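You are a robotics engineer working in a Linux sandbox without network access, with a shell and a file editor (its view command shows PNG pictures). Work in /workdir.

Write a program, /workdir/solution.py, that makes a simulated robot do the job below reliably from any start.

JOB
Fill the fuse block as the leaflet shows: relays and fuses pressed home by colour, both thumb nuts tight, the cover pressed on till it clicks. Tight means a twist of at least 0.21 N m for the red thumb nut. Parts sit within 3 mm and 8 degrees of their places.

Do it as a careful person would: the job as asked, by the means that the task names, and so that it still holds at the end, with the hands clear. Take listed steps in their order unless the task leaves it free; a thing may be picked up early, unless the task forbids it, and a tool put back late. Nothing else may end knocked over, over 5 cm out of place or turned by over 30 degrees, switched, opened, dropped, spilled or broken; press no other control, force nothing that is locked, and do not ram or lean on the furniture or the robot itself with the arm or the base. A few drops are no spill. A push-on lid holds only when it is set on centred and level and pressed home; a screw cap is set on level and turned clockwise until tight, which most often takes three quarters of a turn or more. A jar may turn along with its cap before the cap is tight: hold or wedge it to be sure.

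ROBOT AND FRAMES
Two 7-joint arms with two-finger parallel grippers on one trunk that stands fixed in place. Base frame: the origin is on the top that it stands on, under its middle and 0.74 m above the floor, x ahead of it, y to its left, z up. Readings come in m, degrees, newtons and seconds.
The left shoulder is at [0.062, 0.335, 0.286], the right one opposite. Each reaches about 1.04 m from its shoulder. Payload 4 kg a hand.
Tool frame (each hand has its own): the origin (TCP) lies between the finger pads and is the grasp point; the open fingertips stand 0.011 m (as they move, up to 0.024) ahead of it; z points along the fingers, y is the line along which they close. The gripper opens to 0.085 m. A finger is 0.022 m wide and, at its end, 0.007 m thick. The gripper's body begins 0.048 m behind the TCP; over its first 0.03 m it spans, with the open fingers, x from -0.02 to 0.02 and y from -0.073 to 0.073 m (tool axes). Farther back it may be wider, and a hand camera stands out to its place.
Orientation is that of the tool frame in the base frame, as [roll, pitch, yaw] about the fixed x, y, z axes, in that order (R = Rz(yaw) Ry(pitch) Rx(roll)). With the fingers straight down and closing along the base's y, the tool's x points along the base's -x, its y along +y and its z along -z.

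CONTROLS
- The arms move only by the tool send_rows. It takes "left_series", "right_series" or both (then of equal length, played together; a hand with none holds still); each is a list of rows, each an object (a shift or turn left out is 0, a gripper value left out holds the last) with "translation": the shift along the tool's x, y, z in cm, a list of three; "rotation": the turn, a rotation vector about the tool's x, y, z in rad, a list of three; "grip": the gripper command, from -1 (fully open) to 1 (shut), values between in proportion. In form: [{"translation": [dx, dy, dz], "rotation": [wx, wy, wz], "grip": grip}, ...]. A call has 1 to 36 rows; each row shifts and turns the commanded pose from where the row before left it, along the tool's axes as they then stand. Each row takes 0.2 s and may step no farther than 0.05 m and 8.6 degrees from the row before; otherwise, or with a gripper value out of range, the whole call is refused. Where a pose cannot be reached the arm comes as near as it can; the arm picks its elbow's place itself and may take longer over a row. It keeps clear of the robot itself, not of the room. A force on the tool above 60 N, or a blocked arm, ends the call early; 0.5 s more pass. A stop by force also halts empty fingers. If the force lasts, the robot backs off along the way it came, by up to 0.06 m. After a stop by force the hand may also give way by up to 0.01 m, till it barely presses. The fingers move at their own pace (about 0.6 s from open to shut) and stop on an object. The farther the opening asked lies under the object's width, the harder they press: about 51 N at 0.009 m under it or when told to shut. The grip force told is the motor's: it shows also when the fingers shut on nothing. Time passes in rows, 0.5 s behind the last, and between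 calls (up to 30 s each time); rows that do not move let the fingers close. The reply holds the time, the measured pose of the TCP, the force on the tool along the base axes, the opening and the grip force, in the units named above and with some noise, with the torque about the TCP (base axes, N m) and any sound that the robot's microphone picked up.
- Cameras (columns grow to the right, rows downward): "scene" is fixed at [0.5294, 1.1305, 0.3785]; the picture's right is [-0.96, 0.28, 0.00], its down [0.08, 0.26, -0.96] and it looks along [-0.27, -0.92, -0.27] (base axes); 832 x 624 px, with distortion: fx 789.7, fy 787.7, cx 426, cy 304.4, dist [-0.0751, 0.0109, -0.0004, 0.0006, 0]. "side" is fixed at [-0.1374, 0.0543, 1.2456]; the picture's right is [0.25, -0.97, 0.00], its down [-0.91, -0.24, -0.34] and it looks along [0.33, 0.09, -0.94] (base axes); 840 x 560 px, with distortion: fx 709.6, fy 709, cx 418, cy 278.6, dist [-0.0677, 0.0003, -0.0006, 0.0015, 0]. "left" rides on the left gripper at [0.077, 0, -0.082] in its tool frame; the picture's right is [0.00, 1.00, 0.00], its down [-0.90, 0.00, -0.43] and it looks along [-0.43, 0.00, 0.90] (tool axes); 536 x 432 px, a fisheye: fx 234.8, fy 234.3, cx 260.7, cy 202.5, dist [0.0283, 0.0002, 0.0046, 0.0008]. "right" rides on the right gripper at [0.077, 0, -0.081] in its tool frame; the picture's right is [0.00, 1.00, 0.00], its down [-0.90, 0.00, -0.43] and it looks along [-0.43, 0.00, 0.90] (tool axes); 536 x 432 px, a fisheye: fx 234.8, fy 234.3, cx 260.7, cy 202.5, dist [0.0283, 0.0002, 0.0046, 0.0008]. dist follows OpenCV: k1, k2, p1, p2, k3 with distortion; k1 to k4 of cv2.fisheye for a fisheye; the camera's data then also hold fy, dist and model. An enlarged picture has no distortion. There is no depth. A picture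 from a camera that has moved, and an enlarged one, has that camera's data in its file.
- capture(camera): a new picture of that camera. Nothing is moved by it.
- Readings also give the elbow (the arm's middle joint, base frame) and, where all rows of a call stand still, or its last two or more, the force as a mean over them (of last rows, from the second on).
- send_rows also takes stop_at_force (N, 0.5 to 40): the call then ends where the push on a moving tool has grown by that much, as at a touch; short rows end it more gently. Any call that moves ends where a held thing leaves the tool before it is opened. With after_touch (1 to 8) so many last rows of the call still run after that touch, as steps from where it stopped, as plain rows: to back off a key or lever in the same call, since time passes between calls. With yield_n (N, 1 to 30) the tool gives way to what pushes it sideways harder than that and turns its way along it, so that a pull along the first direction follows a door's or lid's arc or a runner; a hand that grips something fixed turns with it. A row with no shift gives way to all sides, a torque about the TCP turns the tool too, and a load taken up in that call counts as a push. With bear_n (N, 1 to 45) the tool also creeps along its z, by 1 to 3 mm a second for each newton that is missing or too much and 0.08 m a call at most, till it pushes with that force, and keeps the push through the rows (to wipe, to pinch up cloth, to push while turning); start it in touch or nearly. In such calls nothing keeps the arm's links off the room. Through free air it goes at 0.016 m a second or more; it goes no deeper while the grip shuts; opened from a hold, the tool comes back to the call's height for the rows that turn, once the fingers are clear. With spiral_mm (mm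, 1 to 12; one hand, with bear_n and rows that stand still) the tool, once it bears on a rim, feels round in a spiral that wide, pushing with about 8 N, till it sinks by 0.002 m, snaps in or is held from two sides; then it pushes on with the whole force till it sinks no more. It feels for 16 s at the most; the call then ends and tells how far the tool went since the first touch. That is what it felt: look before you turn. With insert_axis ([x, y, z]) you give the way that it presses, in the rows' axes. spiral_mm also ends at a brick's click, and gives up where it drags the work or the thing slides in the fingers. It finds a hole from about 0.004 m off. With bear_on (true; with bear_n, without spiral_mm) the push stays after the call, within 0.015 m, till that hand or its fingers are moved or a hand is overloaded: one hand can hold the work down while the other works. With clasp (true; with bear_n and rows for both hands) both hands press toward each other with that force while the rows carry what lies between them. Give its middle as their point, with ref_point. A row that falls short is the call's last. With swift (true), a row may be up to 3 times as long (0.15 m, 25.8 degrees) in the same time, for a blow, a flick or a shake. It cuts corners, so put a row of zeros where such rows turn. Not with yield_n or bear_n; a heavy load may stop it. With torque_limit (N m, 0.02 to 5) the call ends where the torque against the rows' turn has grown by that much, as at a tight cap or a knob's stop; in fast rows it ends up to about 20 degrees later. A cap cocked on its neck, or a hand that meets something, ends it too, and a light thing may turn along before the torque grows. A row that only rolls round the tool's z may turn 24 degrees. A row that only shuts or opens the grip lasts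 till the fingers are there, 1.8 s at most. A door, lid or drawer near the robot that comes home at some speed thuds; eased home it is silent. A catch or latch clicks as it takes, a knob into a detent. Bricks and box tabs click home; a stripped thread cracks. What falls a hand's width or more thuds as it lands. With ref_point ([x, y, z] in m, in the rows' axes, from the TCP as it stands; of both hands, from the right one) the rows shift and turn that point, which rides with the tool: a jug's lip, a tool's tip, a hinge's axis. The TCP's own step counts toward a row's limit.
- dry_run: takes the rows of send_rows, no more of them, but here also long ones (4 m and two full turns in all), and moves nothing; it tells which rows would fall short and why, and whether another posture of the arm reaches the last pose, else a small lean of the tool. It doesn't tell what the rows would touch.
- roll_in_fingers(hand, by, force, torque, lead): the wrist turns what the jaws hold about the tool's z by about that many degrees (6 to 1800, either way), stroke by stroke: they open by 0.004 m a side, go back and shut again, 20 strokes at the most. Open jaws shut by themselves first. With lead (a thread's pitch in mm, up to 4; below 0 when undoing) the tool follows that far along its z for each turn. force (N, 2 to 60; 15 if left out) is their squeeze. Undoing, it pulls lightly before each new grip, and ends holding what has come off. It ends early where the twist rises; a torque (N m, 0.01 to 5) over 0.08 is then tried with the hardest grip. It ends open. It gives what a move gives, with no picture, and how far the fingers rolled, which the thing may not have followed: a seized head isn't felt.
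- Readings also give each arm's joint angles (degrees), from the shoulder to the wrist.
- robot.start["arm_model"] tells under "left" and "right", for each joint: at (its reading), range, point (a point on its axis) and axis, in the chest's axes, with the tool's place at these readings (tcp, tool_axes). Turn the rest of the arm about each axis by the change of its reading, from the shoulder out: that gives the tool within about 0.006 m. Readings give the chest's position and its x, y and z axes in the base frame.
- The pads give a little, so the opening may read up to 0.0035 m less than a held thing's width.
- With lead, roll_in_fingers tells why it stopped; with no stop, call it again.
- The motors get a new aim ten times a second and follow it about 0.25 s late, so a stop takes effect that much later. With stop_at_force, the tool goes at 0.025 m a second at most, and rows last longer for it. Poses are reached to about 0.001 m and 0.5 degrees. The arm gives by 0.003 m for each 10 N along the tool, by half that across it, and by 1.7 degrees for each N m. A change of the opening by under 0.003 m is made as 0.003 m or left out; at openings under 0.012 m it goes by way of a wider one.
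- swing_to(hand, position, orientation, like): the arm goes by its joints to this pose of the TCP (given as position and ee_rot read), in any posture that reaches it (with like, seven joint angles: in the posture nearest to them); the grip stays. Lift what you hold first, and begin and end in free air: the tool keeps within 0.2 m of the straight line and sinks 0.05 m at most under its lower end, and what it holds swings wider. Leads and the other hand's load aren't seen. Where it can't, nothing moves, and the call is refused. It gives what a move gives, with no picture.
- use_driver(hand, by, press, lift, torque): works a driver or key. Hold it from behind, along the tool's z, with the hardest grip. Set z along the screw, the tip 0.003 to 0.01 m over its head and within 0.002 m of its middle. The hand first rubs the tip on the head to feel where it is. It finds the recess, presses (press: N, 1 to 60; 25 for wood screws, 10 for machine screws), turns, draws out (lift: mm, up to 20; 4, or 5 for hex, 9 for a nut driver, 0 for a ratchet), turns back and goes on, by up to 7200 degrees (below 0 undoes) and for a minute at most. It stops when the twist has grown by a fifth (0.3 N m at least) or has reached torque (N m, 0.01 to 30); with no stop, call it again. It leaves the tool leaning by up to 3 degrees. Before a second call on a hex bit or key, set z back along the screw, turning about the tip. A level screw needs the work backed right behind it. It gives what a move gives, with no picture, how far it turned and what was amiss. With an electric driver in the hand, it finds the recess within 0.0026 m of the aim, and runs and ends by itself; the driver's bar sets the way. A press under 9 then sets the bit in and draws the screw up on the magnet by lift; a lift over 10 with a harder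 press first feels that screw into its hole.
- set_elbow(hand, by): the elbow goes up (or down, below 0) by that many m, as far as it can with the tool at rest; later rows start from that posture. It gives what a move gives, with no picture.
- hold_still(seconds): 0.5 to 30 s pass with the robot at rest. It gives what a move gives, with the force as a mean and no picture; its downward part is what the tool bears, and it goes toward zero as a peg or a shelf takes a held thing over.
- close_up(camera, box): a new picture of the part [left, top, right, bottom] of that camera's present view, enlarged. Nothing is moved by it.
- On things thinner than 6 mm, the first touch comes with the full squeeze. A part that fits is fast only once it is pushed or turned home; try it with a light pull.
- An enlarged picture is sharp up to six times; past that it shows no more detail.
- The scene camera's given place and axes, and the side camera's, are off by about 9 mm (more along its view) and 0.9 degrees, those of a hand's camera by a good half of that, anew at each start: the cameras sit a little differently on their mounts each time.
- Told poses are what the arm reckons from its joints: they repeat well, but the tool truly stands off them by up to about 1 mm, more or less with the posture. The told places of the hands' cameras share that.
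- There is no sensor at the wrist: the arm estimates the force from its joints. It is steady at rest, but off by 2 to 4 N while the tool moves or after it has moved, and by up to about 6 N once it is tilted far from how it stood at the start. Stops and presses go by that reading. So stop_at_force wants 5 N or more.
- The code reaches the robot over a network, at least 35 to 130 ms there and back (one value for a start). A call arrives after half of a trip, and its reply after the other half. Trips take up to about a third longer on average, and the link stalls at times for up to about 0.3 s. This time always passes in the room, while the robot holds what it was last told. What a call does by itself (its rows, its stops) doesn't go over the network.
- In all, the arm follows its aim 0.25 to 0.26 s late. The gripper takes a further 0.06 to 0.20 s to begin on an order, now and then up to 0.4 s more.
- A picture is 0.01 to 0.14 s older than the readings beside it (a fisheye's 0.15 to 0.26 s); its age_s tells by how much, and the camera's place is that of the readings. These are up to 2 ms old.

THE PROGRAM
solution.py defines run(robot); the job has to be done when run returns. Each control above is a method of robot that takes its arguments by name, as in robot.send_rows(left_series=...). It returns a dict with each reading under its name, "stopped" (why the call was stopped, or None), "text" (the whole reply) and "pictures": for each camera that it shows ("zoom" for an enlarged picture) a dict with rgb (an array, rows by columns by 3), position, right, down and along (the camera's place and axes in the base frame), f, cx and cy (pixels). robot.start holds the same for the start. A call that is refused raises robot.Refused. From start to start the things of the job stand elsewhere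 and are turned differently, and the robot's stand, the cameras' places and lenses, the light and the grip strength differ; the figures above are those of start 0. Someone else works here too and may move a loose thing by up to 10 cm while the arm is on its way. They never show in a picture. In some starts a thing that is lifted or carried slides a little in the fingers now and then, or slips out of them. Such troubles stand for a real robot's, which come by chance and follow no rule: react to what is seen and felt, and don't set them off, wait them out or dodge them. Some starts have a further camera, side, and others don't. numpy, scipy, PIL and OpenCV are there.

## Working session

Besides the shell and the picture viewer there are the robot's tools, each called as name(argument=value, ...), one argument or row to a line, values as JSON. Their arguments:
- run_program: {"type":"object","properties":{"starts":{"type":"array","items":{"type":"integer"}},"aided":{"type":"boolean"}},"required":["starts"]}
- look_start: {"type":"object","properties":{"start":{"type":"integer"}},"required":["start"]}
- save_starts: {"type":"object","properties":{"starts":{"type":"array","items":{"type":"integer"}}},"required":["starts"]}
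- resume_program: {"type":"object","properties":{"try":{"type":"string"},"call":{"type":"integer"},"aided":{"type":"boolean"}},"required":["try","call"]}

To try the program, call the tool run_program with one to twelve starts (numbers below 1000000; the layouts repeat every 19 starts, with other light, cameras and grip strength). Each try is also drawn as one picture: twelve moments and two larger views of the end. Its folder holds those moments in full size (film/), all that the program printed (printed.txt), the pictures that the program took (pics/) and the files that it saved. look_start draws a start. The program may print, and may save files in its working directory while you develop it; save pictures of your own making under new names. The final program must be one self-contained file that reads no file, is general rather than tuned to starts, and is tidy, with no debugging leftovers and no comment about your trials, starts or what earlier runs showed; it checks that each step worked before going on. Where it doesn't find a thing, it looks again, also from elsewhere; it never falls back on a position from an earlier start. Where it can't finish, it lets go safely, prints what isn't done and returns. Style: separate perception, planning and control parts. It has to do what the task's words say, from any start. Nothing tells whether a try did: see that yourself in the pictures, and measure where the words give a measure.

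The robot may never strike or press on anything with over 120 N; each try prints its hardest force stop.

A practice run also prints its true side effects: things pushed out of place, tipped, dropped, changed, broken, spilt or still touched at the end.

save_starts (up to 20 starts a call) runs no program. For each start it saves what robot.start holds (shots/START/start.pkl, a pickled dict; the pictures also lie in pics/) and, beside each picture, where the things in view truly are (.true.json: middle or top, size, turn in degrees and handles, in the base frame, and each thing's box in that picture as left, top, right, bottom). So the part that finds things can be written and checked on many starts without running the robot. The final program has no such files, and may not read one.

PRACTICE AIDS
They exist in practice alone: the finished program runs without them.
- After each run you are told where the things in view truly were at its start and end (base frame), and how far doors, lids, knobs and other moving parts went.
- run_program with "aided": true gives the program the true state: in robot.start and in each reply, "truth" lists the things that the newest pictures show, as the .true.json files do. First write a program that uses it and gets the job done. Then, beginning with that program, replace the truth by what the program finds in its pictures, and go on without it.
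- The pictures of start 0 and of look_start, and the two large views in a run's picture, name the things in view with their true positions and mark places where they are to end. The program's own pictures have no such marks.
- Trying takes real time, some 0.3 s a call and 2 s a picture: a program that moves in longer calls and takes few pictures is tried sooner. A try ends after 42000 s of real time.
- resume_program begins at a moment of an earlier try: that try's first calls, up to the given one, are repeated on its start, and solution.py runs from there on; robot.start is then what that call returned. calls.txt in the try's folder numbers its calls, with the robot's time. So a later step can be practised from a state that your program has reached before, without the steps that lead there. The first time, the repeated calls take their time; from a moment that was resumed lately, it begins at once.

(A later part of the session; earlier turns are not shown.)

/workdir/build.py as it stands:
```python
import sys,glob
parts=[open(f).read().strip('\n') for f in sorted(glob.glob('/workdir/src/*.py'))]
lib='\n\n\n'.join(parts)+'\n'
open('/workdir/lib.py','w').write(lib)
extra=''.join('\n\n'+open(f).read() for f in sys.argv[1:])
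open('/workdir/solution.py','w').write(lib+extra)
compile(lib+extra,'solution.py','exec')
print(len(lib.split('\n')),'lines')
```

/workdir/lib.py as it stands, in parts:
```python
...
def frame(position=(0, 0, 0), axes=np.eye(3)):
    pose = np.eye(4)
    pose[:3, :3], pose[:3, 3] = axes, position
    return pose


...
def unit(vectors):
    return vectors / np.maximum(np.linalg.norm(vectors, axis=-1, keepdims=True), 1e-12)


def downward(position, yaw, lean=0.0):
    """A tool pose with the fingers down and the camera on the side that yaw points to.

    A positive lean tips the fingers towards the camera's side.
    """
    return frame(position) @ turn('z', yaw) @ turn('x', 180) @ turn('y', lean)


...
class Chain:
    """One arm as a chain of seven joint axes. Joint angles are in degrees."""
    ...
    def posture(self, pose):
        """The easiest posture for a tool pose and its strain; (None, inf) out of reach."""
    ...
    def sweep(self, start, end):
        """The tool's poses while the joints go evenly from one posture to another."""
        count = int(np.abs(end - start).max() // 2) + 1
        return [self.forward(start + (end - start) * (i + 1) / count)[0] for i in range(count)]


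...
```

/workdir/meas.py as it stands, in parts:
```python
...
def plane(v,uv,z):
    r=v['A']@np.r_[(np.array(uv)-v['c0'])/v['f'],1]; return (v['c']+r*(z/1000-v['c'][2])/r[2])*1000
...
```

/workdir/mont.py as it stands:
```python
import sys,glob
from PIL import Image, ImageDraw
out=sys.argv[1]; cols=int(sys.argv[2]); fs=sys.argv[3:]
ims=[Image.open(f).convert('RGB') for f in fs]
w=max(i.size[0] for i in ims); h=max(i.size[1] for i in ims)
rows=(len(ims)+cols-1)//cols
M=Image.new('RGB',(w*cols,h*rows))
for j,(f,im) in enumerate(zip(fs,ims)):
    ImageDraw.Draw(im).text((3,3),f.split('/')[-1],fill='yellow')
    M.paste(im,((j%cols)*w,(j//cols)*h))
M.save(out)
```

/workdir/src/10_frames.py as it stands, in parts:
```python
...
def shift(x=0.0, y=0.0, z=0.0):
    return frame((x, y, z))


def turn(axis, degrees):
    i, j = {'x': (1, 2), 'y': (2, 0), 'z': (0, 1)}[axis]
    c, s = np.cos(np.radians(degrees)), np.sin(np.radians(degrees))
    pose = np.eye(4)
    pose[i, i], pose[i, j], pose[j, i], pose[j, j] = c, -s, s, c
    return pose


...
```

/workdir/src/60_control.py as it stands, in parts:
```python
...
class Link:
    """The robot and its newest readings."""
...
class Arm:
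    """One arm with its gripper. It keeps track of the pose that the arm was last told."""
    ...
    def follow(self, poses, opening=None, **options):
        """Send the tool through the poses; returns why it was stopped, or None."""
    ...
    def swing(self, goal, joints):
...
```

```bash
cd /workdir && grep -v "^chest\|^right_\|^left joints" runs/009_start14/printed.txt | cut -c1-200; P=runs/009_start14/pics; python mont.py v/b.png 6 $(ls $P/*zoom.png | head -12); python -c "
from PIL import Image
im=Image.open('v/b.png'); im.resize((im.width*2//3,im.height*2//3),Image.LANCZOS).save('v/b.png')"
```

```text
home left t 8.0 err [-0.2  0.1  0. ] ang 0.10 F [-0.4, 0.0, -1.8] w 0.0851 0.0 j [-42.   9.   2.  98.  -0.  73.  -2.] 
home right t 15.8 err [-0.3  0.  -0.2] ang 0.25 F [0.9, -0.4, -1.0] w 0.0851 0.0 j [-40.   9.   4.  98.  -0.  73.  -2.] 
null swing left t 16.6 err [0. 0. 0.] ang 0.10 F [-0.4, 0.1, -1.7] w 0.0851 0.1 j [-42.   9.   2.  98.  -0.  73.  -2.] 
go left t 21.1 err [-0.3 -0.  -0.1] ang 0.25 F [3.0, 1.2, -0.4] w 0.0851 0.1 j [-11.  17. -34. 124.  14.  43.  58.] 
 sw left t 23.4 err [ 0.1 -0.  -0. ] ang 0.14 F [-0.4, 0.8, -1.0] w 0.0851 0.1 j [ 16.  14.  -1. 124.   1.  42.  73.] 
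  down left t 24.5 err [ 0.  -0.3 -0.2] ang 0.10 F [-0.3, 1.8, 0.0] w 0.0851 0.0 j [ 16.  21.  -1. 128.   1.  31.  72.] 
  again left t 26.4 err [ 0.3 -0.3 -0.7] ang 0.10 F [-0.2, 0.5, -0.9] w 0.0851 0.1 j [ 16.  21.  -2. 128.   1.  31.  72.] 
  corr left t 28.3 err [-0.2  0.2  0.8] ang 0.10 F [0.4, 1.4, 0.2] w 0.0851 0.0 j [ 15.  21.  -2. 128.   1.  31.  72.] 
  lower left t 29.8 err [-0.4  0.5  0.8] ang 0.10 F [0.6, 0.9, -1.3] w 0.0851 0.1 j [ 15.  22.  -2. 129.   2.  29.  72.] 
go left t 31.9 err [-0.5  0.3 -0.5] ang 0.31 F [1.5, 1.8, -0.2] w 0.0851 0.1 j [ 22.   5.  -7. 137.   1.  38.  60.] 
  down left t 33.0 err [-0.3  0.1 -1. ] ang 0.22 F [-0.5, 0.8, -0.9] w 0.0851 0.1 j [ 23.  14.  -6. 141.   4.  25.  57.] 
  again left t 34.9 err [ 0.1 -0.3 -0.9] ang 0.20 F [1.1, 0.8, -0.8] w 0.0851 0.0 j [ 23.  14.  -6. 141.   4.  25.  57.] 
  corr left t 36.8 err [-0.1 -0.1  0.7] ang 0.10 F [0.3, 1.8, -0.8] w 0.0851 0.0 j [ 23.  14.  -6. 141.   4.  25.  57.] 
  lower left t 38.4 err [-0.3 -0.   0.3] ang 0.20 F [0.0, 0.3, -0.9] w 0.0851 0.0 j [ 23.  15.  -6. 142.   5.  23.  57.] 
go left t 40.6 err [ 0.  -0.4 -0.5] ang 0.36 F [-0.3, 1.4, -0.8] w 0.0851 0.1 j [ 27.  19.  -6. 117.   3.  44.  56.] 
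  down left t 41.8 err [ 0.3 -0.2 -1.2] ang 0.24 F [-0.2, 0.5, 0.2] w 0.0851 0.1 j [ 28.  25.  -5. 121.   4.  34.  54.] 
  again left t 43.6 err [ 0.2 -0.2 -0.9] ang 0.22 F [-0.1, 0.1, -0.9] w 0.0851 0.1 j [ 28.  25.  -5. 121.   4.  34.  54.] 
  corr left t 45.5 err [ 0.1 -0.1  0.2] ang 0.24 F [0.3, 1.7, -0.7] w 0.0851 0.1 j [ 28.  25.  -5. 121.   4.  35.  54.] 
  lower left t 47.1 err [-0.3  0.5 -0.3] ang 0.24 F [0.2, 1.7, -0.6] w 0.0851 0.0 j [ 28.  26.  -5. 122.   4.  33.  54.] 
go left t 49.5 err [-0.3 -0.2 -0.4] ang 0.13 F [0.9, 1.1, -1.7] w 0.0851 0.1 j [ 12.   2.  -4. 139.   0.  38.  73.] 
  down left t 50.6 err [-0.1 -0.1 -1. ] ang 0.22 F [-2.1, 1.7, 0.0] w 0.0851 0.1 j [ 13.  12.  -4. 144.   2.  24.  71.] 
  again left t 52.5 err [ 0.  -0.1 -0.6] ang 0.10 F [1.1, 0.0, -2.2] w 0.0851 0.0 j [ 13.  12.  -4. 144.   2.  24.  71.] 
  corr left t 54.4 err [-0.1 -0.5 -0.2] ang 0.10 F [0.2, -0.3, 0.4] w 0.0851 0.0 j [ 13.  12.  -4. 144.   2.  24.  71.] 
  lower left t 55.8 err [-0.1 -0.3 -0.2] ang 0.13 F [0.0, 0.2, 0.3] w 0.0851 0.2 j [  5.  14. -14. 145.  10.  21.  63.] 
go left t 61.2 err [-0.1 -0.6 -0.6] ang 0.17 F [0.4, 1.2, -1.3] w 0.0851 0.1 j [-27.  12.  20. 105.  -4.  64.   3.] 
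blade yaw -66.56 (array([ 7.62473603e+01,  3.80948236e+01, -2.70056295e-02,  1.15727277e+02,
        1.91457795e-02,  2.61772037e+01, -1.42862356e+02]), np.float64(0.0022504691212922897))
go right t 66.3 err [-1.  -0.7 -0.1] ang 0.16 F [1.3, -0.2, -1.1] w 0.0269 0.1 j [  60.   23.  -22.  107.   11.   53. -154.] 
at right t 69.5 err [-0.9 -0.  -0.1] ang 0.28 F [0.8, 0.2, 0.1] w 0.0269 0.0 j [  70.   39.   -8.  116.   11.   26. -153.] 
shut right t 70.8 err [-0.8 -0.   0.1] ang 0.28 F [0.7, 0.2, 0.3] w 0.0182 53.8 j [  70.   38.   -8.  116.   11.   27. -154.] 
up right t 72.8 err [-0.3 -0.7  0.6] ang 0.28 F [0.8, 0.6, -0.7] w 0.0182 53.6 j [  68.   22.  -12.  107.    5.   52. -148.] 
go right t 75.2 err [ 0.  -0.7  0.1] ang 0.23 F [2.4, 2.9, 1.4] w 0.0182 53.8 j [ -6.  28. -49. 126. -66.  17. -63.] 
 sw right t 78.5 err [0.1 0.1 0.4] ang 0.25 F [2.1, 2.6, 0.5] w 0.0182 54.0 j [ 30.  20.  -1. 127. -81.  37. -51.] 
taker 0 [ 5.37258052e+00  1.31626856e+01  8.94193782e-02  1.32567357e+02
 -6.22618031e+01  5.05418567e+01 -1.36758753e+02] 0.6437532525374919
taker 180 [ 5.37243919e+00  1.31537871e+01  8.72447271e-02  1.32581077e+02
 -6.22661356e+01  5.05382830e+01  4.32458904e+01] 0.6484761765838672
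go left t 82.8 err [ 0.1 -0.2 -0.3] ang 0.22 F [-0.1, 4.4, -1.0] w 0.0157 0.1 j [  -2.    1.   14.  120.  -42.   78. -148.] 
near left t 84.4 err [ 0.3 -0.7 -0.7] ang 0.18 F [0.6, 3.5, -2.0] w 0.0157 0.1 j [   6.    9.    7.  130.  -55.   58. -141.] 
nearer left t 85.8 err [-0.  -0.5 -1. ] ang 0.18 F [1.6, 2.9, -0.6] w 0.0157 0.1 j [   8.   12.    5.  132.  -61.   53. -138.] 
     right t 85.8 err [0.  0.  0.1] ang 0.21 F [2.3, 2.4, 0.8] w 0.0182 53.6 j [ 30.  20.  -1. 127. -81.  37. -51.] 
at left t 87.5 err [ 0.1  0.1 -1. ] ang 0.25 F [1.3, 2.7, 0.4] w 0.0157 0.0 j [   9.   13.    4.  133.  -63.   51. -136.] 
   right t 87.5 err [0.  0.  0.1] ang 0.22 F [2.2, 2.5, 1.0] w 0.0182 54.0 j [ 30.  20.  -1. 127. -81.  37. -51.] 
0182
shut left t 88.6 err [ 0.5 -0.4 -1.1] ang 0.21 F [1.2, 3.7, -1.8] w 0.0051 51.1 j [   9.   13.    4.  133.  -63.   51. -136.] 
     right t 88.6 err [-0.6 -0.1  0.4] ang 0.25 F [0.7, 1.6, 1.8] w 0.0182 53.5 j [ 30.  20.  -1. 127. -81.  38. -51.] 
open right t 90.1 err [0.1 0.5 0.4] ang 0.25 F [2.7, 3.2, 0.6] w 0.0259 0.0 j [ 30.  20.  -1. 127. -81.  38. -51.] 
go right t 96.2 err [-0.7 -0.8  0.7] ang 0.46 F [0.2, 0.3, -0.9] w 0.0259 0.1 j [ -8.   5.  28. 113.  -3.  63.  -9.] 
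 sw right t 98.2 err [ 0.6  0.1 -0.3] ang 0.10 F [0.4, -0.2, -0.2] w 0.0259 0.1 j [-30.   6.   3. 112.  -0.  62. -12.] 
go left t 106.7 err [-0.2 -1.5 -0.9] ang 0.12 F [-0.3, 1.0, -2.4] w 0.0051 51.0 j [ -2.   1. -12. 139.   0.  39.  81.] 
hover left t 112.9 err [ 1.3 -1.2 -0.4] ang 0.32 F [0.8, 1.5, -1.0] w 0.0051 51.1 j [-44.  49. -86. 145.  66.  56.  -1.] 
bear12 left t 113.7 err [ 3.  -1.7  6.4] ang 0.32 F [1.1, 1.0, -0.8] w 0.0051 50.8 j [-44.  50. -86. 145.  67.  56.  -2.] 
t_elbow: [0.093, -0.3549, 0.7048]
bear35 left t 114.4 err [ 3.4 -1.2  6.4] ang 0.52 F [-1.4, 2.8, 9.8] w 0.0051 50.7 j [-44.  50. -86. 145.  66.  57.  -2.] 
3, -0.3549, 0.7048]
go left t 121.4 err [1.1 0.7 0.4] ang 0.30 F [1.6, 2.2, -1.8] w 0.0128 0.1 j [-91.  25. -67. 102.  25.  69. -28.] 
 sw left t 125.2 err [ 0.1 -0.4 -0.1] ang 0.24 F [1.0, 1.4, -1.6] w 0.0128 0.2 j [-42.  12.   1. 104.  -0.  64.  -2.] 
maxi yaw 12.959999999999992 (array([ 5.45794631e+01,  4.63332550e+01, -1.73483777e-02,  9.39666527e+01,
        4.00786260e-03,  3.96994165e+01, -4.16516776e+01]), np.float64(0.0014456981400637432))
go right t 129.6 err [-0.6  0.2 -0.1] ang 0.35 F [2.2, -0.2, -0.6] w 0.0358 0.0 j [ 42.  35. -22.  86.  14.  62. -54.] 
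at right t 132.4 err [0. 0. 0.] ang 0.00 F [-1.8, -2.3, 17.6] w 0.0371 0.1 j [ 43.  47. -18.  94.  20.  41. -58.] 
shut right t 133.8 err [0. 0. 0.] ang 0.00 F [1.4, -0.3, -0.6] w 0.0 43.0 j [ 44.  48. -18.  94.  20.  41. -58.] 
up right t 136.0 err [-0.2  0.6  0.3] ang 0.32 F [1.2, -0.2, -0.6] w 0.0 42.6 j [ 42.  36. -22.  85.  14.  62. -53.] 
go right t 139.8 err [-0.2 -0.5  0. ] ang 0.23 F [2.2, 1.9, 1.9] w 0.0 42.5 j [ -3.  27. -45. 126. -69.  19. -60.] 
 sw right t 142.5 err [-0.4 -0.1 -0.4] ang 0.22 F [2.5, 1.0, 0.7] w 0.0 42.4 j [ 30.  20.  -1. 127. -82.  38. -50.] 
taker 0 [ 6.02910429e+00  1.32911004e+01  9.06914894e-02  1.33379978e+02
 -6.41193559e+01  4.99137269e+01 -1.35709465e+02] 0.9667678071396792
taker 180 [ 6.02918937e+00  1.32823283e+01  8.83454322e-02  1.33393678e+02
 -6.41241744e+01  4.99100183e+01  4.42953636e+01] 0.9725822349692804
go left t 146.8 err [0.1 0.  0.4] ang 0.31 F [0.2, 3.1, -1.8] w 0.0189 0.1 j [ -18.    2.   -2.  120.  -43.   77. -147.] 
near left t 148.4 err [-0.1 -0.5  0.1] ang 0.22 F [1.3, 2.4, -1.2] w 0.0189 0.0 j [  -9.    9.  -10.  131.  -56.   55. -142.] 
nearer left t 149.6 err [-0.9  0.  -0.8] ang 0.22 F [-0.3, 3.8, -1.5] w 0.0189 0.0 j [  -6.   13.  -12.  133.  -61.   49. -139.] 
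     right t 149.6 err [-0.3 -0.1 -0.4] ang 0.14 F [2.5, 0.9, 0.8] w 0.0 42.5 j [ 30.  20.  -1. 127. -82.  38. -50.] 
at left t 151.3 err [-0.2  0.5  1.2] ang 0.32 F [-0.6, 5.8, 1.3] w 0.0189 0.3 j [  -5.   14.  -13.  133.  -62.   47. -138.] 
   right t 151.3 err [ 0.3 -0.6 -1.2] ang 0.10 F [3.5, -1.0, -1.8] w 0.0 42.1 j [ 30.  20.  -1. 127. -82.  38. -50.] 
g: 0.0
shut left t 152.6 err [0.2 0.1 1.2] ang 0.42 F [-1.1, 3.4, 5.3] w 0.0 42.8 j [  -6.   14.  -13.  133.  -63.   47. -137.] 
     right t 152.6 err [-0.2 -0.2 -1.6] ang 0.22 F [2.7, 0.5, -2.6] w 0.0 42.5 j [ 30.  20.  -1. 127. -82.  37. -50.] 
open right t 154.7 err [-0.7 -0.4 -2.1] ang 0.14 F [2.5, 3.4, 0.6] w 0.0358 0.0 j [ 30.  20.  -1. 127. -82.  37. -50.] 
go right t 161.6 err [0.3 0.  0.3] ang 0.14 F [0.9, -0.4, 0.2] w 0.0358 0.1 j [ -7.   5.  27. 113.  -3.  62.  -9.] 
 sw right t 164.4 err [ 0.2  0.4 -0.1] ang 0.10 F [1.1, -1.2, 0.1] w 0.0358 0.1 j [-29.   5.   4. 112.  -0.  62. -12.] 
go left t 172.9 err [-0.4 -0.1  0.3] ang 0.10 F [0.2, 1.1, -1.3] w 0.0 42.5 j [-23.   6. -31. 133.   4.  43.  79.] 
 sw left t 175.2 err [-0.4  0.  -0.2] ang 0.13 F [-0.8, 1.6, -2.0] w 0.0 42.8 j [  0.   4.  -7. 134.   1.  42.  83.] 
hover left t 176.9 err [-0.1  0.1  0.4] ang 0.13 F [-0.2, 1.9, -0.5] w 0.0 43.2 j [  6.  15.  -0. 140.   0.  25.  84.] 
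bear12 left t 179.5 err [  0.1  -0.3 -10.3] ang 0.13 F [-0.2, 1.7, 11.5] w 0.0 43.1 j [  6.  20.  -0. 142.   1.  18.  83.] 
1, -0.3539, 0.7051]
bear35 left t 182.0 err [  0.   -0.3 -10.3] ang 0.16 F [-3.5, 2.2, 35.0] w 0.0 42.8 j [  6.  20.  -0. 142.   1.  18.  83.] 
0.3539, 0.7051]
go left t 190.2 err [ 0.5 -0.1 -1.2] ang 0.14 F [0.1, 1.5, -2.2] w 0.0166 0.0 j [-18.  12.  31. 105.  -7.  64.   6.] 
 sw left t 192.3 err [ 0.1  0.  -0.3] ang 0.20 F [0.1, 1.7, -0.8] w 0.0166 0.1 j [-42.  12.   2. 104.  -0.  64.  -1.] 
relay yaw 162.4 (array([ 3.55732956e+01,  4.60192630e+01, -1.44396120e-02,  9.36139546e+01,
        5.72805803e-04,  4.03660687e+01,  1.26799140e+02]), np.float64(0.0012033009961120694))
go right t 199.9 err [ 0.1  0.3 -0.7] ang 0.30 F [1.3, 0.4, 1.0] w 0.0358 0.0 j [ 11.  41. -43.  84.  29.  67. 103.] 
 sw right t 202.6 err [-0.3  0.4 -0.2] ang 0.30 F [0.5, 0.2, -0.2] w 0.0358 0.1 j [ 35.  33.  -1.  85.   1.  62. 126.] 
at right t 205.4 err [-0.3  0.3 -0.1] ang 0.33 F [0.8, -1.1, 0.1] w 0.0358 0.1 j [ 35.  46.  -1.  93.   2.  41. 125.] 
shut right t 206.6 err [-0.3 -0.1  0. ] ang 0.32 F [0.3, -1.0, 0.5] w 0.0282 53.7 j [ 34.  46.  -2.  94.   1.  40. 126.] 
up right t 208.8 err [-0.3 -0.3  0. ] ang 0.32 F [0.3, 1.3, 0.6] w 0.0282 53.5 j [ 34.  33.  -2.  85.   1.  62. 126.] 
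go right t 217.9 err [-0.1  0.  -0.8] ang 0.25 F [2.8, 3.1, 0.9] w 0.0282 53.4 j [ 44.  20.  17. 128. -84.  44. -49.] 
taker 0 [ 6.08583678e+00  1.37959093e+01  8.96345950e-02  1.33395440e+02
 -6.53920894e+01  5.04302879e+01 -1.34144331e+02] 0.9734639765143137
taker 180 [ 6.08584490e+00  1.37873078e+01  8.73129110e-02  1.33409246e+02
 -6.53970669e+01  5.04266031e+01  4.58609253e+01] 0.9793484426032523
go left t 222.3 err [-0.2 -0.6  0.3] ang 0.30 F [0.4, 2.0, -2.0] w 0.0381 0.1 j [ -17.    2.   -2.  120.  -44.   77. -146.] 
near left t 223.8 err [-0.3 -0.6  0. ] ang 0.06 F [0.1, 2.8, -2.8] w 0.0381 0.0 j [  -8.   10.   -9.  131.  -56.   55. -141.] 
nearer left t 225.2 err [-0.6 -0.1 -0.6] ang 0.12 F [0.2, 3.5, -0.9] w 0.0381 0.0 j [  -8.   13.  -14.  133.  -62.   48. -138.] 
     right t 225.2 err [-0.6 -0.2  0. ] ang 0.23 F [2.8, 2.0, 1.0] w 0.0282 53.4 j [ 44.  20.  17. 128. -84.  44. -49.] 
at left t 227.0 err [-0.3 -0.4  0.1] ang 0.12 F [-0.7, 4.3, -0.1] w 0.0381 0.1 j [  -6.   14.  -15.  133.  -63.   46. -136.] 
   right t 227.0 err [-0.7 -0.1 -0.1] ang 0.23 F [2.7, 2.0, 0.9] w 0.0282 53.2 j [ 44.  20.  17. 128. -84.  44. -49.] 
282
shut left t 228.2 err [-0.4 -0.5  0.1] ang 0.12 F [-0.5, 3.4, -0.2] w 0.0282 54.0 j [  -6.   14.  -15.  133.  -63.   46. -136.] 
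     right t 228.2 err [-0.6 -0.1 -0.2] ang 0.23 F [2.3, 2.4, 0.0] w 0.0282 53.4 j [ 44.  20.  17. 128. -84.  44. -49.] 
open right t 229.2 err [-0.6 -0.1 -0.2] ang 0.23 F [2.8, 1.9, 0.8] w 0.0365 0.1 j [ 44.  20.  17. 128. -84.  44. -49.] 
go right t 235.7 err [-0.3  0.2  0.1] ang 0.37 F [1.0, -0.4, 0.5] w 0.0365 0.2 j [ 10.   6.  47. 113.  -5.  63.  -6.] 
 sw right t 239.2 err [ 0.   0.3 -0.4] ang 0.28 F [0.0, -0.5, 0.5] w 0.0365 0.1 j [-28.   5.   4. 112.  -0.  62. -12.] 
go left t 246.4 err [ 1.  -0.6  0.2] ang 0.31 F [-1.2, 1.6, -0.4] w 0.0282 54.4 j [ -6.  25. -50. 115.  25.  50.  33.] 
 sw left t 249.2 err [-0.2 -0.2 -0.2] ang 0.24 F [0.1, 1.7, -2.3] w 0.0282 53.5 j [ 30.  17.  -1. 117.   0.  46.  58.] 
hover left t 251.0 err [ 0.2  0.2 -0.3] ang 0.16 F [-0.8, 0.9, -0.8] w 0.0282 54.2 j [ 30.  25.  -2. 122.   1.  33.  58.] 
bear12 left t 253.6 err [ 0.6 -0.1  9.7] ang 0.13 F [-0.5, 4.7, 13.1] w 0.0282 54.3 j [ 30.  26.  -2. 122.   1.  33.  57.] 
092, -0.353, 0.705]
bear35 left t 256.1 err [ 0.8 -0.   9.6] ang 0.33 F [-3.2, 5.4, 31.1] w 0.0282 53.5 j [ 30.  26.  -2. 122.   1.  32.  58.] 
092, -0.353, 0.705]
go left t 263.3 err [ 0.2 -0.5  0.7] ang 0.22 F [1.2, -0.5, -0.5] w 0.0365 0.0 j [ -9.  13.  41. 106.  -9.  65.   9.] 
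 sw left t 265.8 err [ 0.   0.  -0.4] ang 0.37 F [0.8, 1.9, -0.7] w 0.0368 0.0 j [-40.  12.   4. 104.  -1.  64.  -0.] 
```

View /workdir/v/b.png

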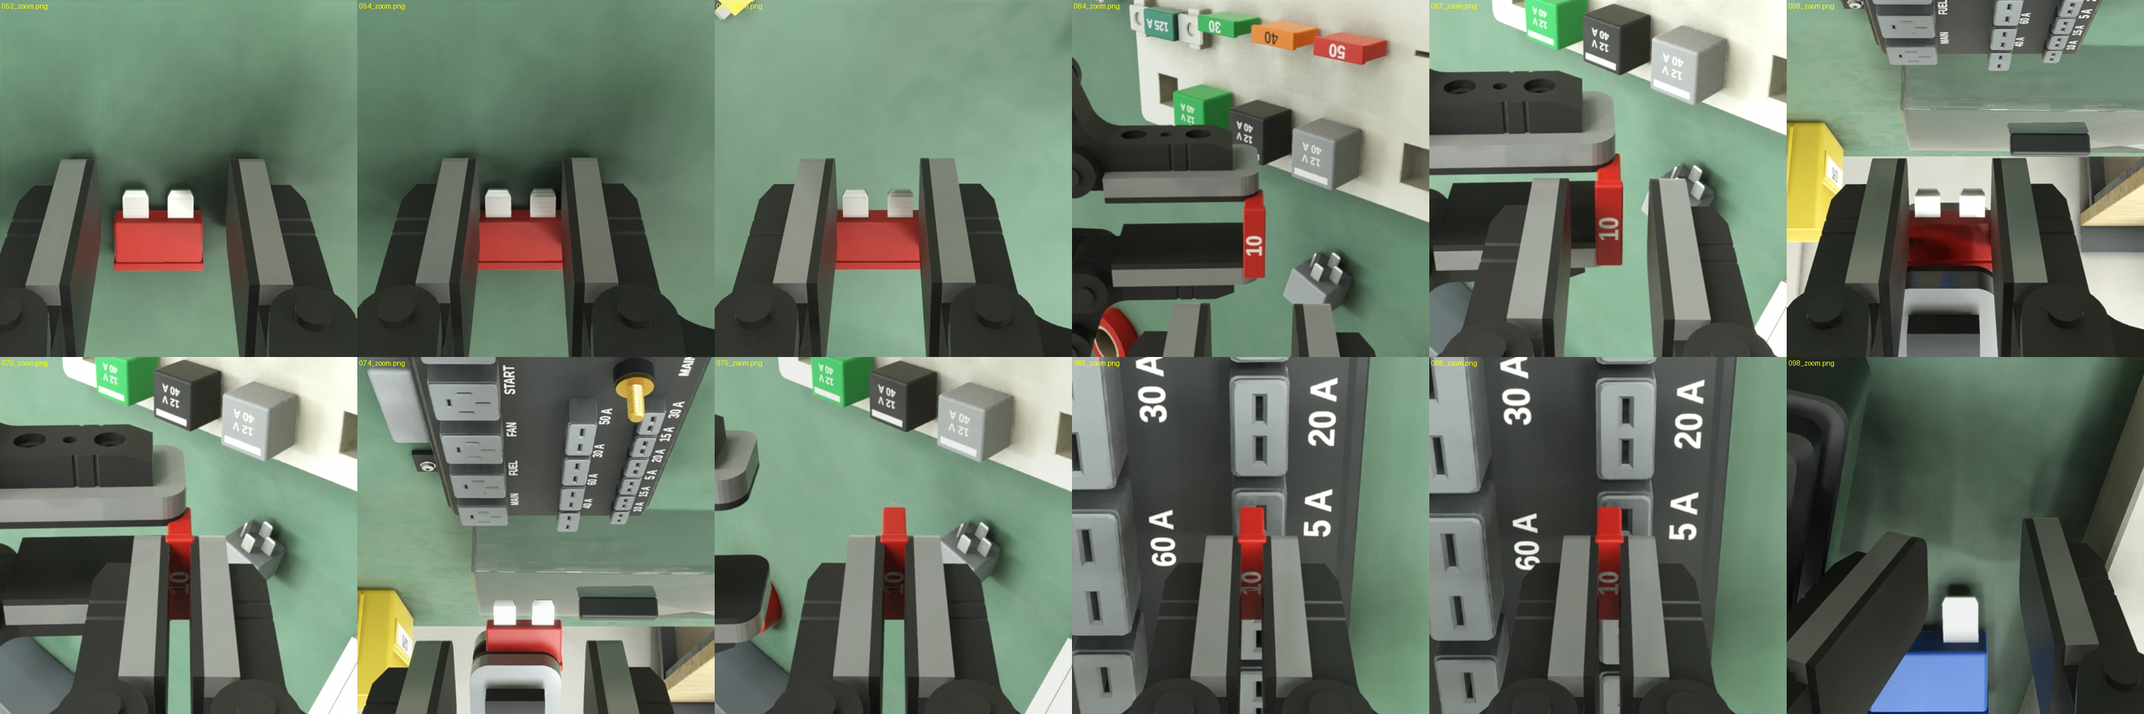

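```bash
cd /workdir
python - <<'E'
import pickle,numpy as np
from lib import *
np.set_printoptions(precision=2,suppress=True,linewidth=160)
for i in range(19):
    s=pickle.load(open(f'shots/{i}/start.pkl','rb'))
    chest=frame(s['chest position'],np.array(s['chest axes']).T)
    for side,o in(('left',1),('right',-1)):
        c=Chain(s['arm_model'][side],chest); q0=np.array(s[side+'_joint angles'])
        q,_=c.posture(downward([0.36,0.55*o,0.34],0))
        P=np.array([p for p in c.sweep(q0,q)]); p0=np.array(s[side+'_position']); d=unit(P[-1,:3,3]-p0)
        dev=np.linalg.norm(np.cross(P[:,:3,3]-p0,d),axis=1).max()
        print(i,side,np.round(q0),'z0 %.2f minz %.2f maxx %.2f dev %.2f tilt %.0f'%(p0[2],P[:,2,3].min(),P[:,0,3].max(),dev,np.degrees(np.arccos(-P[:,2,2].max()))))
print(c.shoulder,c.links)
E
```

```text
0 left [ 22.  38. -21.  54.  12.  90. 141.] z0 0.31 minz 0.31 maxx 0.56 dev 0.09 tilt 2
0 right [  -0.   16.   41.   82.  -11.   86. -139.] z0 0.35 minz 0.34 maxx 0.43 dev 0.01 tilt 2
1 left [ 15.  36. -27.  62.  15.  86. 142.] z0 0.30 minz 0.30 maxx 0.55 dev 0.08 tilt 3
1 right [114. -30.  69.  97.  28.  94. 134.] z0 0.37 minz 0.34 maxx 0.37 dev 0.06 tilt 11
2 left [ 44.  33.   3.  50.  -1.  98. 138.] z0 0.37 minz 0.34 maxx 0.53 dev 0.12 tilt 0
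2 right [   5.   12.   36.   99.   -8.   71. -147.] z0 0.28 minz 0.28 maxx 0.40 dev 0.00 tilt 1
3 left [ 31.  25.  -9.  62.   4.  92. 141.] z0 0.37 minz 0.34 maxx 0.50 dev 0.09 tilt 1
3 right [  26.   24.   62.   87.  -21.   82. -143.] z0 0.31 minz 0.30 maxx 0.47 dev 0.02 tilt 5
4 left [ 30.  24.  -8.  65.   3.  92. 143.] z0 0.37 minz 0.34 maxx 0.50 dev 0.09 tilt 0
4 right [116. -41.  77. 102.  40.  89. 137.] z0 0.30 minz 0.30 maxx 0.41 dev 0.11 tilt 15
5 left [ 19.  36. -23.  56.  13.  90. 142.] z0 0.32 minz 0.32 maxx 0.56 dev 0.09 tilt 2
5 right [  35.   24.   73.   86.  -22.   87. -142.] z0 0.34 minz 0.32 maxx 0.46 dev 0.02 tilt 5
6 left [ 37.  27.  -1.  60.   1.  93. 142.] z0 0.37 minz 0.34 maxx 0.51 dev 0.10 tilt 0
6 right [  21.   19.   56.   84.  -16.   86. -145.] z0 0.34 minz 0.33 maxx 0.46 dev 0.01 tilt 3
7 left [ 16.  25. -25.  82.  10.  76. 138.] z0 0.28 minz 0.29 maxx 0.49 dev 0.08 tilt 2
7 right [-45.  35. -86.  89.  35.  88. 140.] z0 0.32 minz 0.29 maxx 0.45 dev 0.04 tilt 10
8 left [ 25.  39. -18.  53.  11.  89. 141.] z0 0.30 minz 0.30 maxx 0.57 dev 0.10 tilt 2
8 right [120. -30.  74.  99.  29.  90. 132.] z0 0.35 minz 0.34 maxx 0.38 dev 0.07 tilt 12
9 left [ 38.  36. -15.  45.   9.  99. 131.] z0 0.37 minz 0.34 maxx 0.54 dev 0.13 tilt 2
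9 right [  -6.   25.   35.   82.  -14.   77. -138.] z0 0.29 minz 0.29 maxx 0.47 dev 0.00 tilt 3
10 left [ 11.  35. -32.  62.  18.  87. 141.] z0 0.31 minz 0.31 maxx 0.55 dev 0.08 tilt 3
10 right [-46.  40. -88.  94.  40.  85. 134.] z0 0.28 minz 0.26 maxx 0.45 dev 0.05 tilt 13
11 left [ 26.  39. -15.  53.   9.  89. 142.] z0 0.30 minz 0.30 maxx 0.57 dev 0.10 tilt 2
11 right [  26.   30.   58.   80.  -26.   84. -148.] z0 0.30 minz 0.30 maxx 0.53 dev 0.02 tilt 6
12 left [ -0.  23. -43.  81.  15.  82. 138.] z0 0.32 minz 0.32 maxx 0.47 dev 0.06 tilt 3
12 right [  39.   29.   72.   85.  -27.   86. -148.] z0 0.32 minz 0.30 maxx 0.50 dev 0.03 tilt 7
13 left [ 39.  30.  -2.  54.   1.  96. 139.] z0 0.37 minz 0.34 maxx 0.52 dev 0.11 tilt 0
13 right [ -16.   25.   29.   80.  -12.   78. -134.] z0 0.29 minz 0.29 maxx 0.45 dev 0.00 tilt 2
14 left [ 14.  35. -27.  65.  15.  83. 142.] z0 0.29 minz 0.29 maxx 0.55 dev 0.08 tilt 3
14 right [120. -44.  79. 105.  44.  87. 133.] z0 0.27 minz 0.28 maxx 0.42 dev 0.11 tilt 16
15 left [ 28.  41. -15.  52.  10.  88. 140.] z0 0.28 minz 0.29 maxx 0.58 dev 0.11 tilt 2
15 right [  24.   15.   59.   98.  -14.   75. -142.] z0 0.30 minz 0.30 maxx 0.41 dev 0.01 tilt 2
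16 left [ 15.  35. -26.  58.  15.  90. 142.] z0 0.32 minz 0.32 maxx 0.55 dev 0.08 tilt 3
16 right [  19.   29.   58.   77.  -25.   86. -143.] z0 0.32 minz 0.31 maxx 0.52 dev 0.02 tilt 5
17 left [  6.  20. -31.  81.  10.  82. 142.] z0 0.33 minz 0.33 maxx 0.47 dev 0.06 tilt 2
17 right [-36.  36. -74.  93.  35.  78. 138.] z0 0.26 minz 0.25 maxx 0.47 dev 0.04 tilt 10
18 left [  7.  21. -32.  82.  11.  80. 141.] z0 0.32 minz 0.32 maxx 0.47 dev 0.07 tilt 2
18 right [-46.  41. -88.  96.  42.  84. 133.] z0 0.27 minz 0.25 maxx 0.45 dev 0.05 tilt 14
[ 0.06 -0.33  0.29] [0.42 0.31 0.31]
```

```bash
cd /workdir && df -h . | tail -1; du -sh runs; cat > src/30_view.py <<'E'
# ======================================================================================
# Perception: pictures
# ======================================================================================

NOMINAL_MOUNT = shift(0.077, 0, -0.0813) @ turn('z', 90) @ turn('x', -25.5)


class View:
    """A hand camera's picture, plain or enlarged, with the place it was taken from."""

    def __init__(self, picture, tool, mount, opening):
        self.rgb = picture['rgb']
        self.focal = np.array([picture['f'], picture.get('fy', picture['f'])])
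        self.centre = np.array([picture['cx'], picture['cy']])
        self.fisheye = picture['dist'] if picture.get('model') == 'fisheye' else None
        self.size = np.array(self.rgb.shape[1::-1])
        self.tool, self.opening = tool, opening
        self.camera = tool @ mount

    @property
    def eye(self):
        return self.camera[:3, 3]

    def project(self, points):
        local = (np.asarray(points) - self.eye) @ self.camera[:3, :3]
        if self.fisheye is None:
            return local[..., :2] / np.maximum(local[..., 2:], 1e-6) * self.focal + self.centre
        radius = np.maximum(np.linalg.norm(local[..., :2], axis=-1, keepdims=True), 1e-9)
        angle = np.arctan2(radius, local[..., 2:])
        bent = angle * np.polyval([*self.fisheye[::-1], 1], angle ** 2)
        return local[..., :2] / radius * bent * self.focal + self.centre

    def on_level(self, pixels, height):
        """Where the rays through these pixels of an enlarged picture meet a level plane."""
        flat = (np.asarray(pixels) - self.centre) / self.focal
        rays = np.concatenate([flat, np.ones_like(flat[..., :1])], -1) @ self.camera[:3, :3].T
        return self.eye + rays * (height - self.eye[2]) / rays[..., 2:]

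    def scale(self, point):
        """Pixels per metre at a point."""
        return self.focal[0] / ((point - self.eye) @ self.camera[:3, 2])

    def holds(self, pixels, border=0):
        return np.all((pixels >= border) & (pixels <= self.size - 1 - border), axis=-1)


def pick_pixels(image, pixels):
    """The image's values at these (column, row) positions."""
    pixels = np.asarray(pixels, np.float32)
    flat = pixels.reshape(-1, 2)
    rows = -(-len(flat) // 1024)
    grid = np.resize(flat, (rows, min(len(flat), 1024), 2))
    values = cv2.remap(image, grid, None, cv2.INTER_LINEAR, borderMode=cv2.BORDER_REPLICATE)
    return values.reshape(-1, *image.shape[2:])[:len(flat)].reshape(pixels.shape[:-1] + image.shape[2:])
E
cat > dev/rec.py <<'E'
import pickle as _pk
_REC=[]
def record(tag,pic,arm):
    meta={k:v for k,v in pic.items() if k!='rgb'}
    _REC.append(dict(tag=tag,meta=meta,png=cv2.imencode('.png',pic['rgb'])[1],tool=arm.pose,opening=arm.opening,side=arm.side,joints=arm.joints))
def save_rec(**more): _pk.dump(dict(views=_REC,**more),open('rec.pkl','wb'))
E
cat > dev/t_survey.py <<'E'
def travel(a,goal):
    q,c=a.chain.posture(goal)
    a.swing(goal,q); a.follow([goal]*2)
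def shoot(a,tag,target=None,width=None):
    r=a.link.robot
    if target is None: pic=r.capture(camera=a.side)['pictures'][a.side]
    else:
        v=View(r.start['pictures'][a.side],a.pose,NOMINAL_MOUNT,0)
        u=v.project(target); half=v.focal[0]*np.arctan(width/2/np.linalg.norm(target-v.eye))
        box=np.r_[np.maximum(u-half,0),np.minimum(u+half,v.size-1)]
        if (box[2:]-box[:2]).min()<20: return
        pic=r.close_up(camera=a.side,box=[int(x) for x in box])['pictures']['zoom']
    record(tag,pic,a)
def run(robot):
    link=Link(robot); L=Arm(link,'left'); R=Arm(link,'right')
    for a in (R,L): travel(a,downward([0.36,0.57*a.outward,0.34],0))
    for a in (R,L):
        o=a.outward
        for (x,y),tiles in(((0.36,0.57),[(0.3,0.6),(0.5,0.6)]),((0.38,0.28),[(0.3,0.4),(0.5,0.4),(0.3,0.2),(0.5,0.2)]),((0.38,0.05),[(0.3,0.0),(0.5,0.0)]),((0.12,0.075),[(0.1,0.2),(0.1,0.0)]),((0.25,0.55),[(0.13,0.45)])):
            travel(a,downward([x,y*o,0.34],0))
            shoot(a,'wide')
            for tx,ty in tiles: shoot(a,'tile',np.array([tx,ty*o,0.01]),0.27)
        travel(a,downward([0.36,0.57*o,0.34],0))
    save_rec(truth=robot.start.get('truth'))
E
python build.py dev/rec.py dev/t_survey.py
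```

```text
/dev/vda        252G  1.8G   80G   3% /
190M	runs
344 lines
```

run_program(
  starts=[0,1,2],
)

```text
start 0: the program ran to its end; ended at 72 s after 60 calls; force stops 0; side effects: none; picture: runs/010_start0/film.png
truly, at the start (base frame, m): main fuse middle [0.333, -0.206, 0.028], turned -90.0 degrees; black plug-in relay middle [0.383, -0.122, 0.025], turned -90.0 degrees; grey plug-in relay middle [0.434, 0.095, 0.014], turned -30.0 degrees; green plug-in relay middle [0.383, -0.17, 0.025], turned -90.0 degrees; black plug-in relay middle [0.419, -0.257, 0.017], turned -5.0 degrees; grey plug-in relay middle [0.383, -0.074, 0.025], turned -90.0 degrees; orange maxi fuse middle [0.325, -0.106, 0.023], turned -90.0 degrees; blue maxi fuse middle [0.325, -0.022, 0.023], turned -90.0 degrees; green maxi fuse middle [0.325, -0.148, 0.023], turned -90.0 degrees; red maxi fuse middle [0.325, -0.064, 0.023], turned -90.0 degrees; red blade fuse middle [0.207, -0.046, 0.002], turned -175.0 degrees; blue blade fuse middle [0.16, 0.002, 0.002], turned -151.0 degrees; beige blade fuse middle [0.129, -0.184, 0.002], turned 120.0 degrees; yellow blade fuse middle [0.132, 0.126, 0.002], turned 179.0 degrees; blue blade fuse middle [0.099, -0.113, 0.002], turned -117.0 degrees; green blade fuse middle [0.205, -0.124, 0.002], turned 143.0 degrees
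truly, at the end (base frame, m): main fuse middle [0.333, -0.206, 0.028], turned -90.0 degrees; black plug-in relay middle [0.383, -0.122, 0.025], turned -90.0 degrees; grey plug-in relay middle [0.434, 0.095, 0.014], turned -30.0 degrees; green plug-in relay middle [0.383, -0.17, 0.025], turned -90.0 degrees; black plug-in relay middle [0.419, -0.257, 0.017], turned -5.0 degrees; grey plug-in relay middle [0.383, -0.074, 0.025], turned -90.0 degrees; orange maxi fuse middle [0.325, -0.106, 0.023], turned -90.0 degrees; blue maxi fuse middle [0.325, -0.022, 0.023], turned -90.0 degrees; green maxi fuse middle [0.325, -0.148, 0.023], turned -90.0 degrees; red maxi fuse middle [0.325, -0.064, 0.023], turned -90.0 degrees; red blade fuse middle [0.207, -0.046, 0.002], turned -175.0 degrees; blue blade fuse middle [0.16, 0.002, 0.002], turned -151.0 degrees; beige blade fuse middle [0.129, -0.184, 0.002], turned 120.0 degrees; yellow blade fuse middle [0.132, 0.126, 0.002], turned 179.0 degrees; blue blade fuse middle [0.099, -0.113, 0.002], turned -117.0 degrees; green blade fuse middle [0.205, -0.124, 0.002], turned 143.0 degrees

start 1: the program ran to its end; ended at 64 s after 60 calls; force stops 0; side effects: none; picture: runs/010_start1/film.png
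truly, at the start (base frame, m): main fuse middle [0.352, -0.202, 0.028], turned -89.0 degrees; black plug-in relay middle [0.4, -0.118, 0.025], turned -89.0 degrees; grey plug-in relay middle [0.398, -0.022, 0.025], turned -89.0 degrees; green plug-in relay middle [0.401, -0.166, 0.025], turned -89.0 degrees; black plug-in relay middle [0.402, -0.214, 0.025], turned -89.0 degrees; grey plug-in relay middle [0.399, -0.07, 0.025], turned -89.0 degrees; orange maxi fuse middle [0.342, -0.103, 0.023], turned -89.0 degrees; blue maxi fuse middle [0.34, -0.019, 0.023], turned -89.0 degrees; green maxi fuse middle [0.343, -0.145, 0.023], turned -89.0 degrees; red maxi fuse middle [0.341, -0.061, 0.023], turned -89.0 degrees; red blade fuse middle [0.112, -0.057, 0.002], turned -159.0 degrees; blue blade fuse middle [0.189, 0.123, 0.002], turned 91.0 degrees; beige blade fuse middle [0.083, -0.129, 0.002], turned 154.0 degrees; yellow blade fuse middle [0.138, 0.133, 0.002], turned -146.0 degrees; blue blade fuse middle [0.286, -0.132, 0.021], turned -89.0 degrees; green blade fuse middle [0.354, 0.097, 0.002], turned -8.0 degrees
truly, at the end (base frame, m): main fuse middle [0.352, -0.202, 0.028], turned -89.0 degrees; black plug-in relay middle [0.4, -0.118, 0.025], turned -89.0 degrees; grey plug-in relay middle [0.398, -0.022, 0.025], turned -89.0 degrees; green plug-in relay middle [0.401, -0.166, 0.025], turned -89.0 degrees; black plug-in relay middle [0.402, -0.214, 0.025], turned -89.0 degrees; grey plug-in relay middle [0.399, -0.07, 0.025], turned -89.0 degrees; orange maxi fuse middle [0.342, -0.103, 0.023], turned -89.0 degrees; blue maxi fuse middle [0.34, -0.019, 0.023], turned -89.0 degrees; green maxi fuse middle [0.343, -0.145, 0.023], turned -89.0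 degrees; red maxi fuse middle [0.341, -0.061, 0.023], turned -89.0 degrees; red blade fuse middle [0.112, -0.057, 0.002], turned -159.0 degrees; blue blade fuse middle [0.189, 0.123, 0.002], turned 91.0 degrees; beige blade fuse middle [0.083, -0.129, 0.002], turned 154.0 degrees; yellow blade fuse middle [0.138, 0.133, 0.002], turned -146.0 degrees; blue blade fuse middle [0.286, -0.132, 0.021], turned -89.0 degrees; green blade fuse middle [0.354, 0.097, 0.002], turned -8.0 degrees

start 2: the program ran to its end; ended at 70 s after 60 calls; force stops 0; side effects: none; picture: runs/010_start2/film.png
truly, at the start (base frame, m): main fuse middle [0.385, -0.223, 0.028], turned -85.0 degrees; black plug-in relay middle [0.428, -0.135, 0.025], turned -85.0 degrees; grey plug-in relay middle [0.419, -0.04, 0.025], turned -85.0 degrees; green plug-in relay middle [0.432, -0.183, 0.025], turned -85.0 degrees; black plug-in relay middle [0.436, -0.231, 0.025], turned -85.0 degrees; grey plug-in relay middle [0.424, -0.087, 0.025], turned -85.0 degrees; orange maxi fuse middle [0.369, -0.124, 0.023], turned -85.0 degrees; blue maxi fuse middle [0.361, -0.041, 0.023], turned -85.0 degrees; green maxi fuse middle [0.372, -0.166, 0.023], turned -85.0 degrees; red maxi fuse middle [0.365, -0.082, 0.023], turned -85.0 degrees; red blade fuse middle [0.09, -0.051, 0.002], turned -125.0 degrees; blue blade fuse middle [0.367, 0.041, 0.002], turned -41.0 degrees; beige blade fuse middle [0.318, -0.186, 0.021], turned -85.0 degrees; yellow blade fuse middle [0.277, 0.037, 0.002], turned -15.0 degrees; blue blade fuse middle [0.121, -0.101, 0.002], turned 174.0 degrees; green blade fuse middle [0.128, 0.075, 0.002], turned -57.0 degrees
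truly, at the end (base frame, m): main fuse middle [0.385, -0.223, 0.028], turned -85.0 degrees; black plug-in relay middle [0.428, -0.135, 0.025], turned -85.0 degrees; grey plug-in relay middle [0.419, -0.04, 0.025], turned -85.0 degrees; green plug-in relay middle [0.432, -0.183, 0.025], turned -85.0 degrees; black plug-in relay middle [0.436, -0.231, 0.025], turned -85.0 degrees; grey plug-in relay middle [0.424, -0.087, 0.025], turned -85.0 degrees; orange maxi fuse middle [0.369, -0.124, 0.023], turned -85.0 degrees; blue maxi fuse middle [0.361, -0.041, 0.023], turned -85.0 degrees; green maxi fuse middle [0.372, -0.166, 0.023], turned -85.0 degrees; red maxi fuse middle [0.365, -0.082, 0.023], turned -85.0 degrees; red blade fuse middle [0.09, -0.051, 0.002], turned -125.0 degrees; blue blade fuse middle [0.367, 0.041, 0.002], turned -41.0 degrees; beige blade fuse middle [0.318, -0.186, 0.021], turned -85.0 degrees; yellow blade fuse middle [0.277, 0.037, 0.002], turned -15.0 degrees; blue blade fuse middle [0.121, -0.101, 0.002], turned 174.0 degrees; green blade fuse middle [0.128, 0.075, 0.002], turned -57.0 degrees
```

```bash
cd /workdir; ls -la runs/*_start0
```

```text
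total 11536
drwxr-xr-x  4 agent agent     4096 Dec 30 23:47 .
drwxr-xr-x 13 agent agent     4096 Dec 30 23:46 ..
-rw-r--r--  1 agent agent     1134 Jan  1  1970 calls.txt
drwxr-xr-x  2 agent agent     4096 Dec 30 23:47 film
-rw-r--r--  1 agent agent  1280741 Jan  1  1970 film.png
drwxr-xr-x  2 agent agent     4096 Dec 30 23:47 pics
-rw-r--r--  1 agent agent        0 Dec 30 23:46 printed.txt
-rw-r--r--  1 agent agent 10493777 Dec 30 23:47 rec.pkl
-rw-r--r--  1 agent agent    15736 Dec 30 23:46 solution.py
```

```bash
cd /workdir && cat > dv.py <<'E'
import pickle,glob,json,numpy as np,cv2
from lib import *
np.set_printoptions(precision=2,suppress=True,linewidth=170)
def load(run,mounts=None):
    d=pickle.load(open(glob.glob(f'runs/{run}/rec.pkl')[-1],'rb')); out=[]
    mounts=mounts or d.get('mounts') or {}
    for r in d['views']:
        v=View(dict(r['meta'],rgb=cv2.imdecode(r['png'],1)),r['tool'],mounts.get(r['side'],NOMINAL_MOUNT),r['opening']); v.tag=r['tag']; v.side=r['side']; out.append(v)
    return out,d
def sheet(ims,cols,out,size=None,labels=None):
    ims=[np.clip(np.nan_to_num(i),0,255).astype(np.uint8) for i in ims]; ims=[np.dstack([i]*3) if i.ndim==2 else i for i in ims]
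    if size: ims=[cv2.resize(i,None,fx=size/max(i.shape),fy=size/max(i.shape),interpolation=cv2.INTER_AREA) for i in ims]
    h=max(i.shape[0] for i in ims); w=max(i.shape[1] for i in ims); M=np.zeros((-(-len(ims)//cols)*h,cols*w,3),np.uint8)
    for k,i in enumerate(ims):
        y,x=k//cols*h,k%cols*w; M[y:y+i.shape[0],x:x+i.shape[1]]=i
        cv2.putText(M,str(labels[k] if labels else k),(x+3,y+13),0,0.42,(255,255,0),1,cv2.LINE_AA)
    cv2.imwrite(out,M[...,::-1])
def truth(start):
    th={}
    for f in sorted(glob.glob(f'shots/{start%19}/pics/*.true.json')):
        for t in json.load(open(f))['things']: th[(t['name'],tuple(t['centre']))]=t
    return list(th.values())
E
python - <<'E'
from dv import *
V,_=load('010_start0')
sheet([v.rgb for v in V],8,'v/a.png',260)
print([(v.rgb.shape[:2],round(v.focal[0])) for v in V])
V,_=load('010_start1'); V2,_=load('010_start2')
sheet([V[i].rgb for i in(6,9,12,13)]+[V2[i].rgb for i in(25,20,22,29)],4,'v/b.png',500)
E
```

```text
[((432, 536), 235), ((536, 536), 808), ((536, 536), 594), ((432, 536), 235), ((536, 536), 806), ((536, 536), 515), ((536, 536), 817), ((536, 536), 531), ((432, 536), 235), ((536, 536), 826), ((536, 536), 547), ((432, 536), 235), ((536, 536), 734), ((536, 536), 751), ((432, 536), 235), ((536, 536), 855), ((432, 536), 235), ((536, 536), 807), ((536, 536), 590), ((432, 536), 235), ((536, 536), 806), ((536, 536), 519), ((536, 536), 820), ((536, 536), 529), ((432, 536), 235), ((536, 536), 830), ((536, 536), 547), ((432, 536), 235), ((536, 536), 729), ((536, 536), 750), ((432, 536), 235), ((536, 536), 856)]
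```

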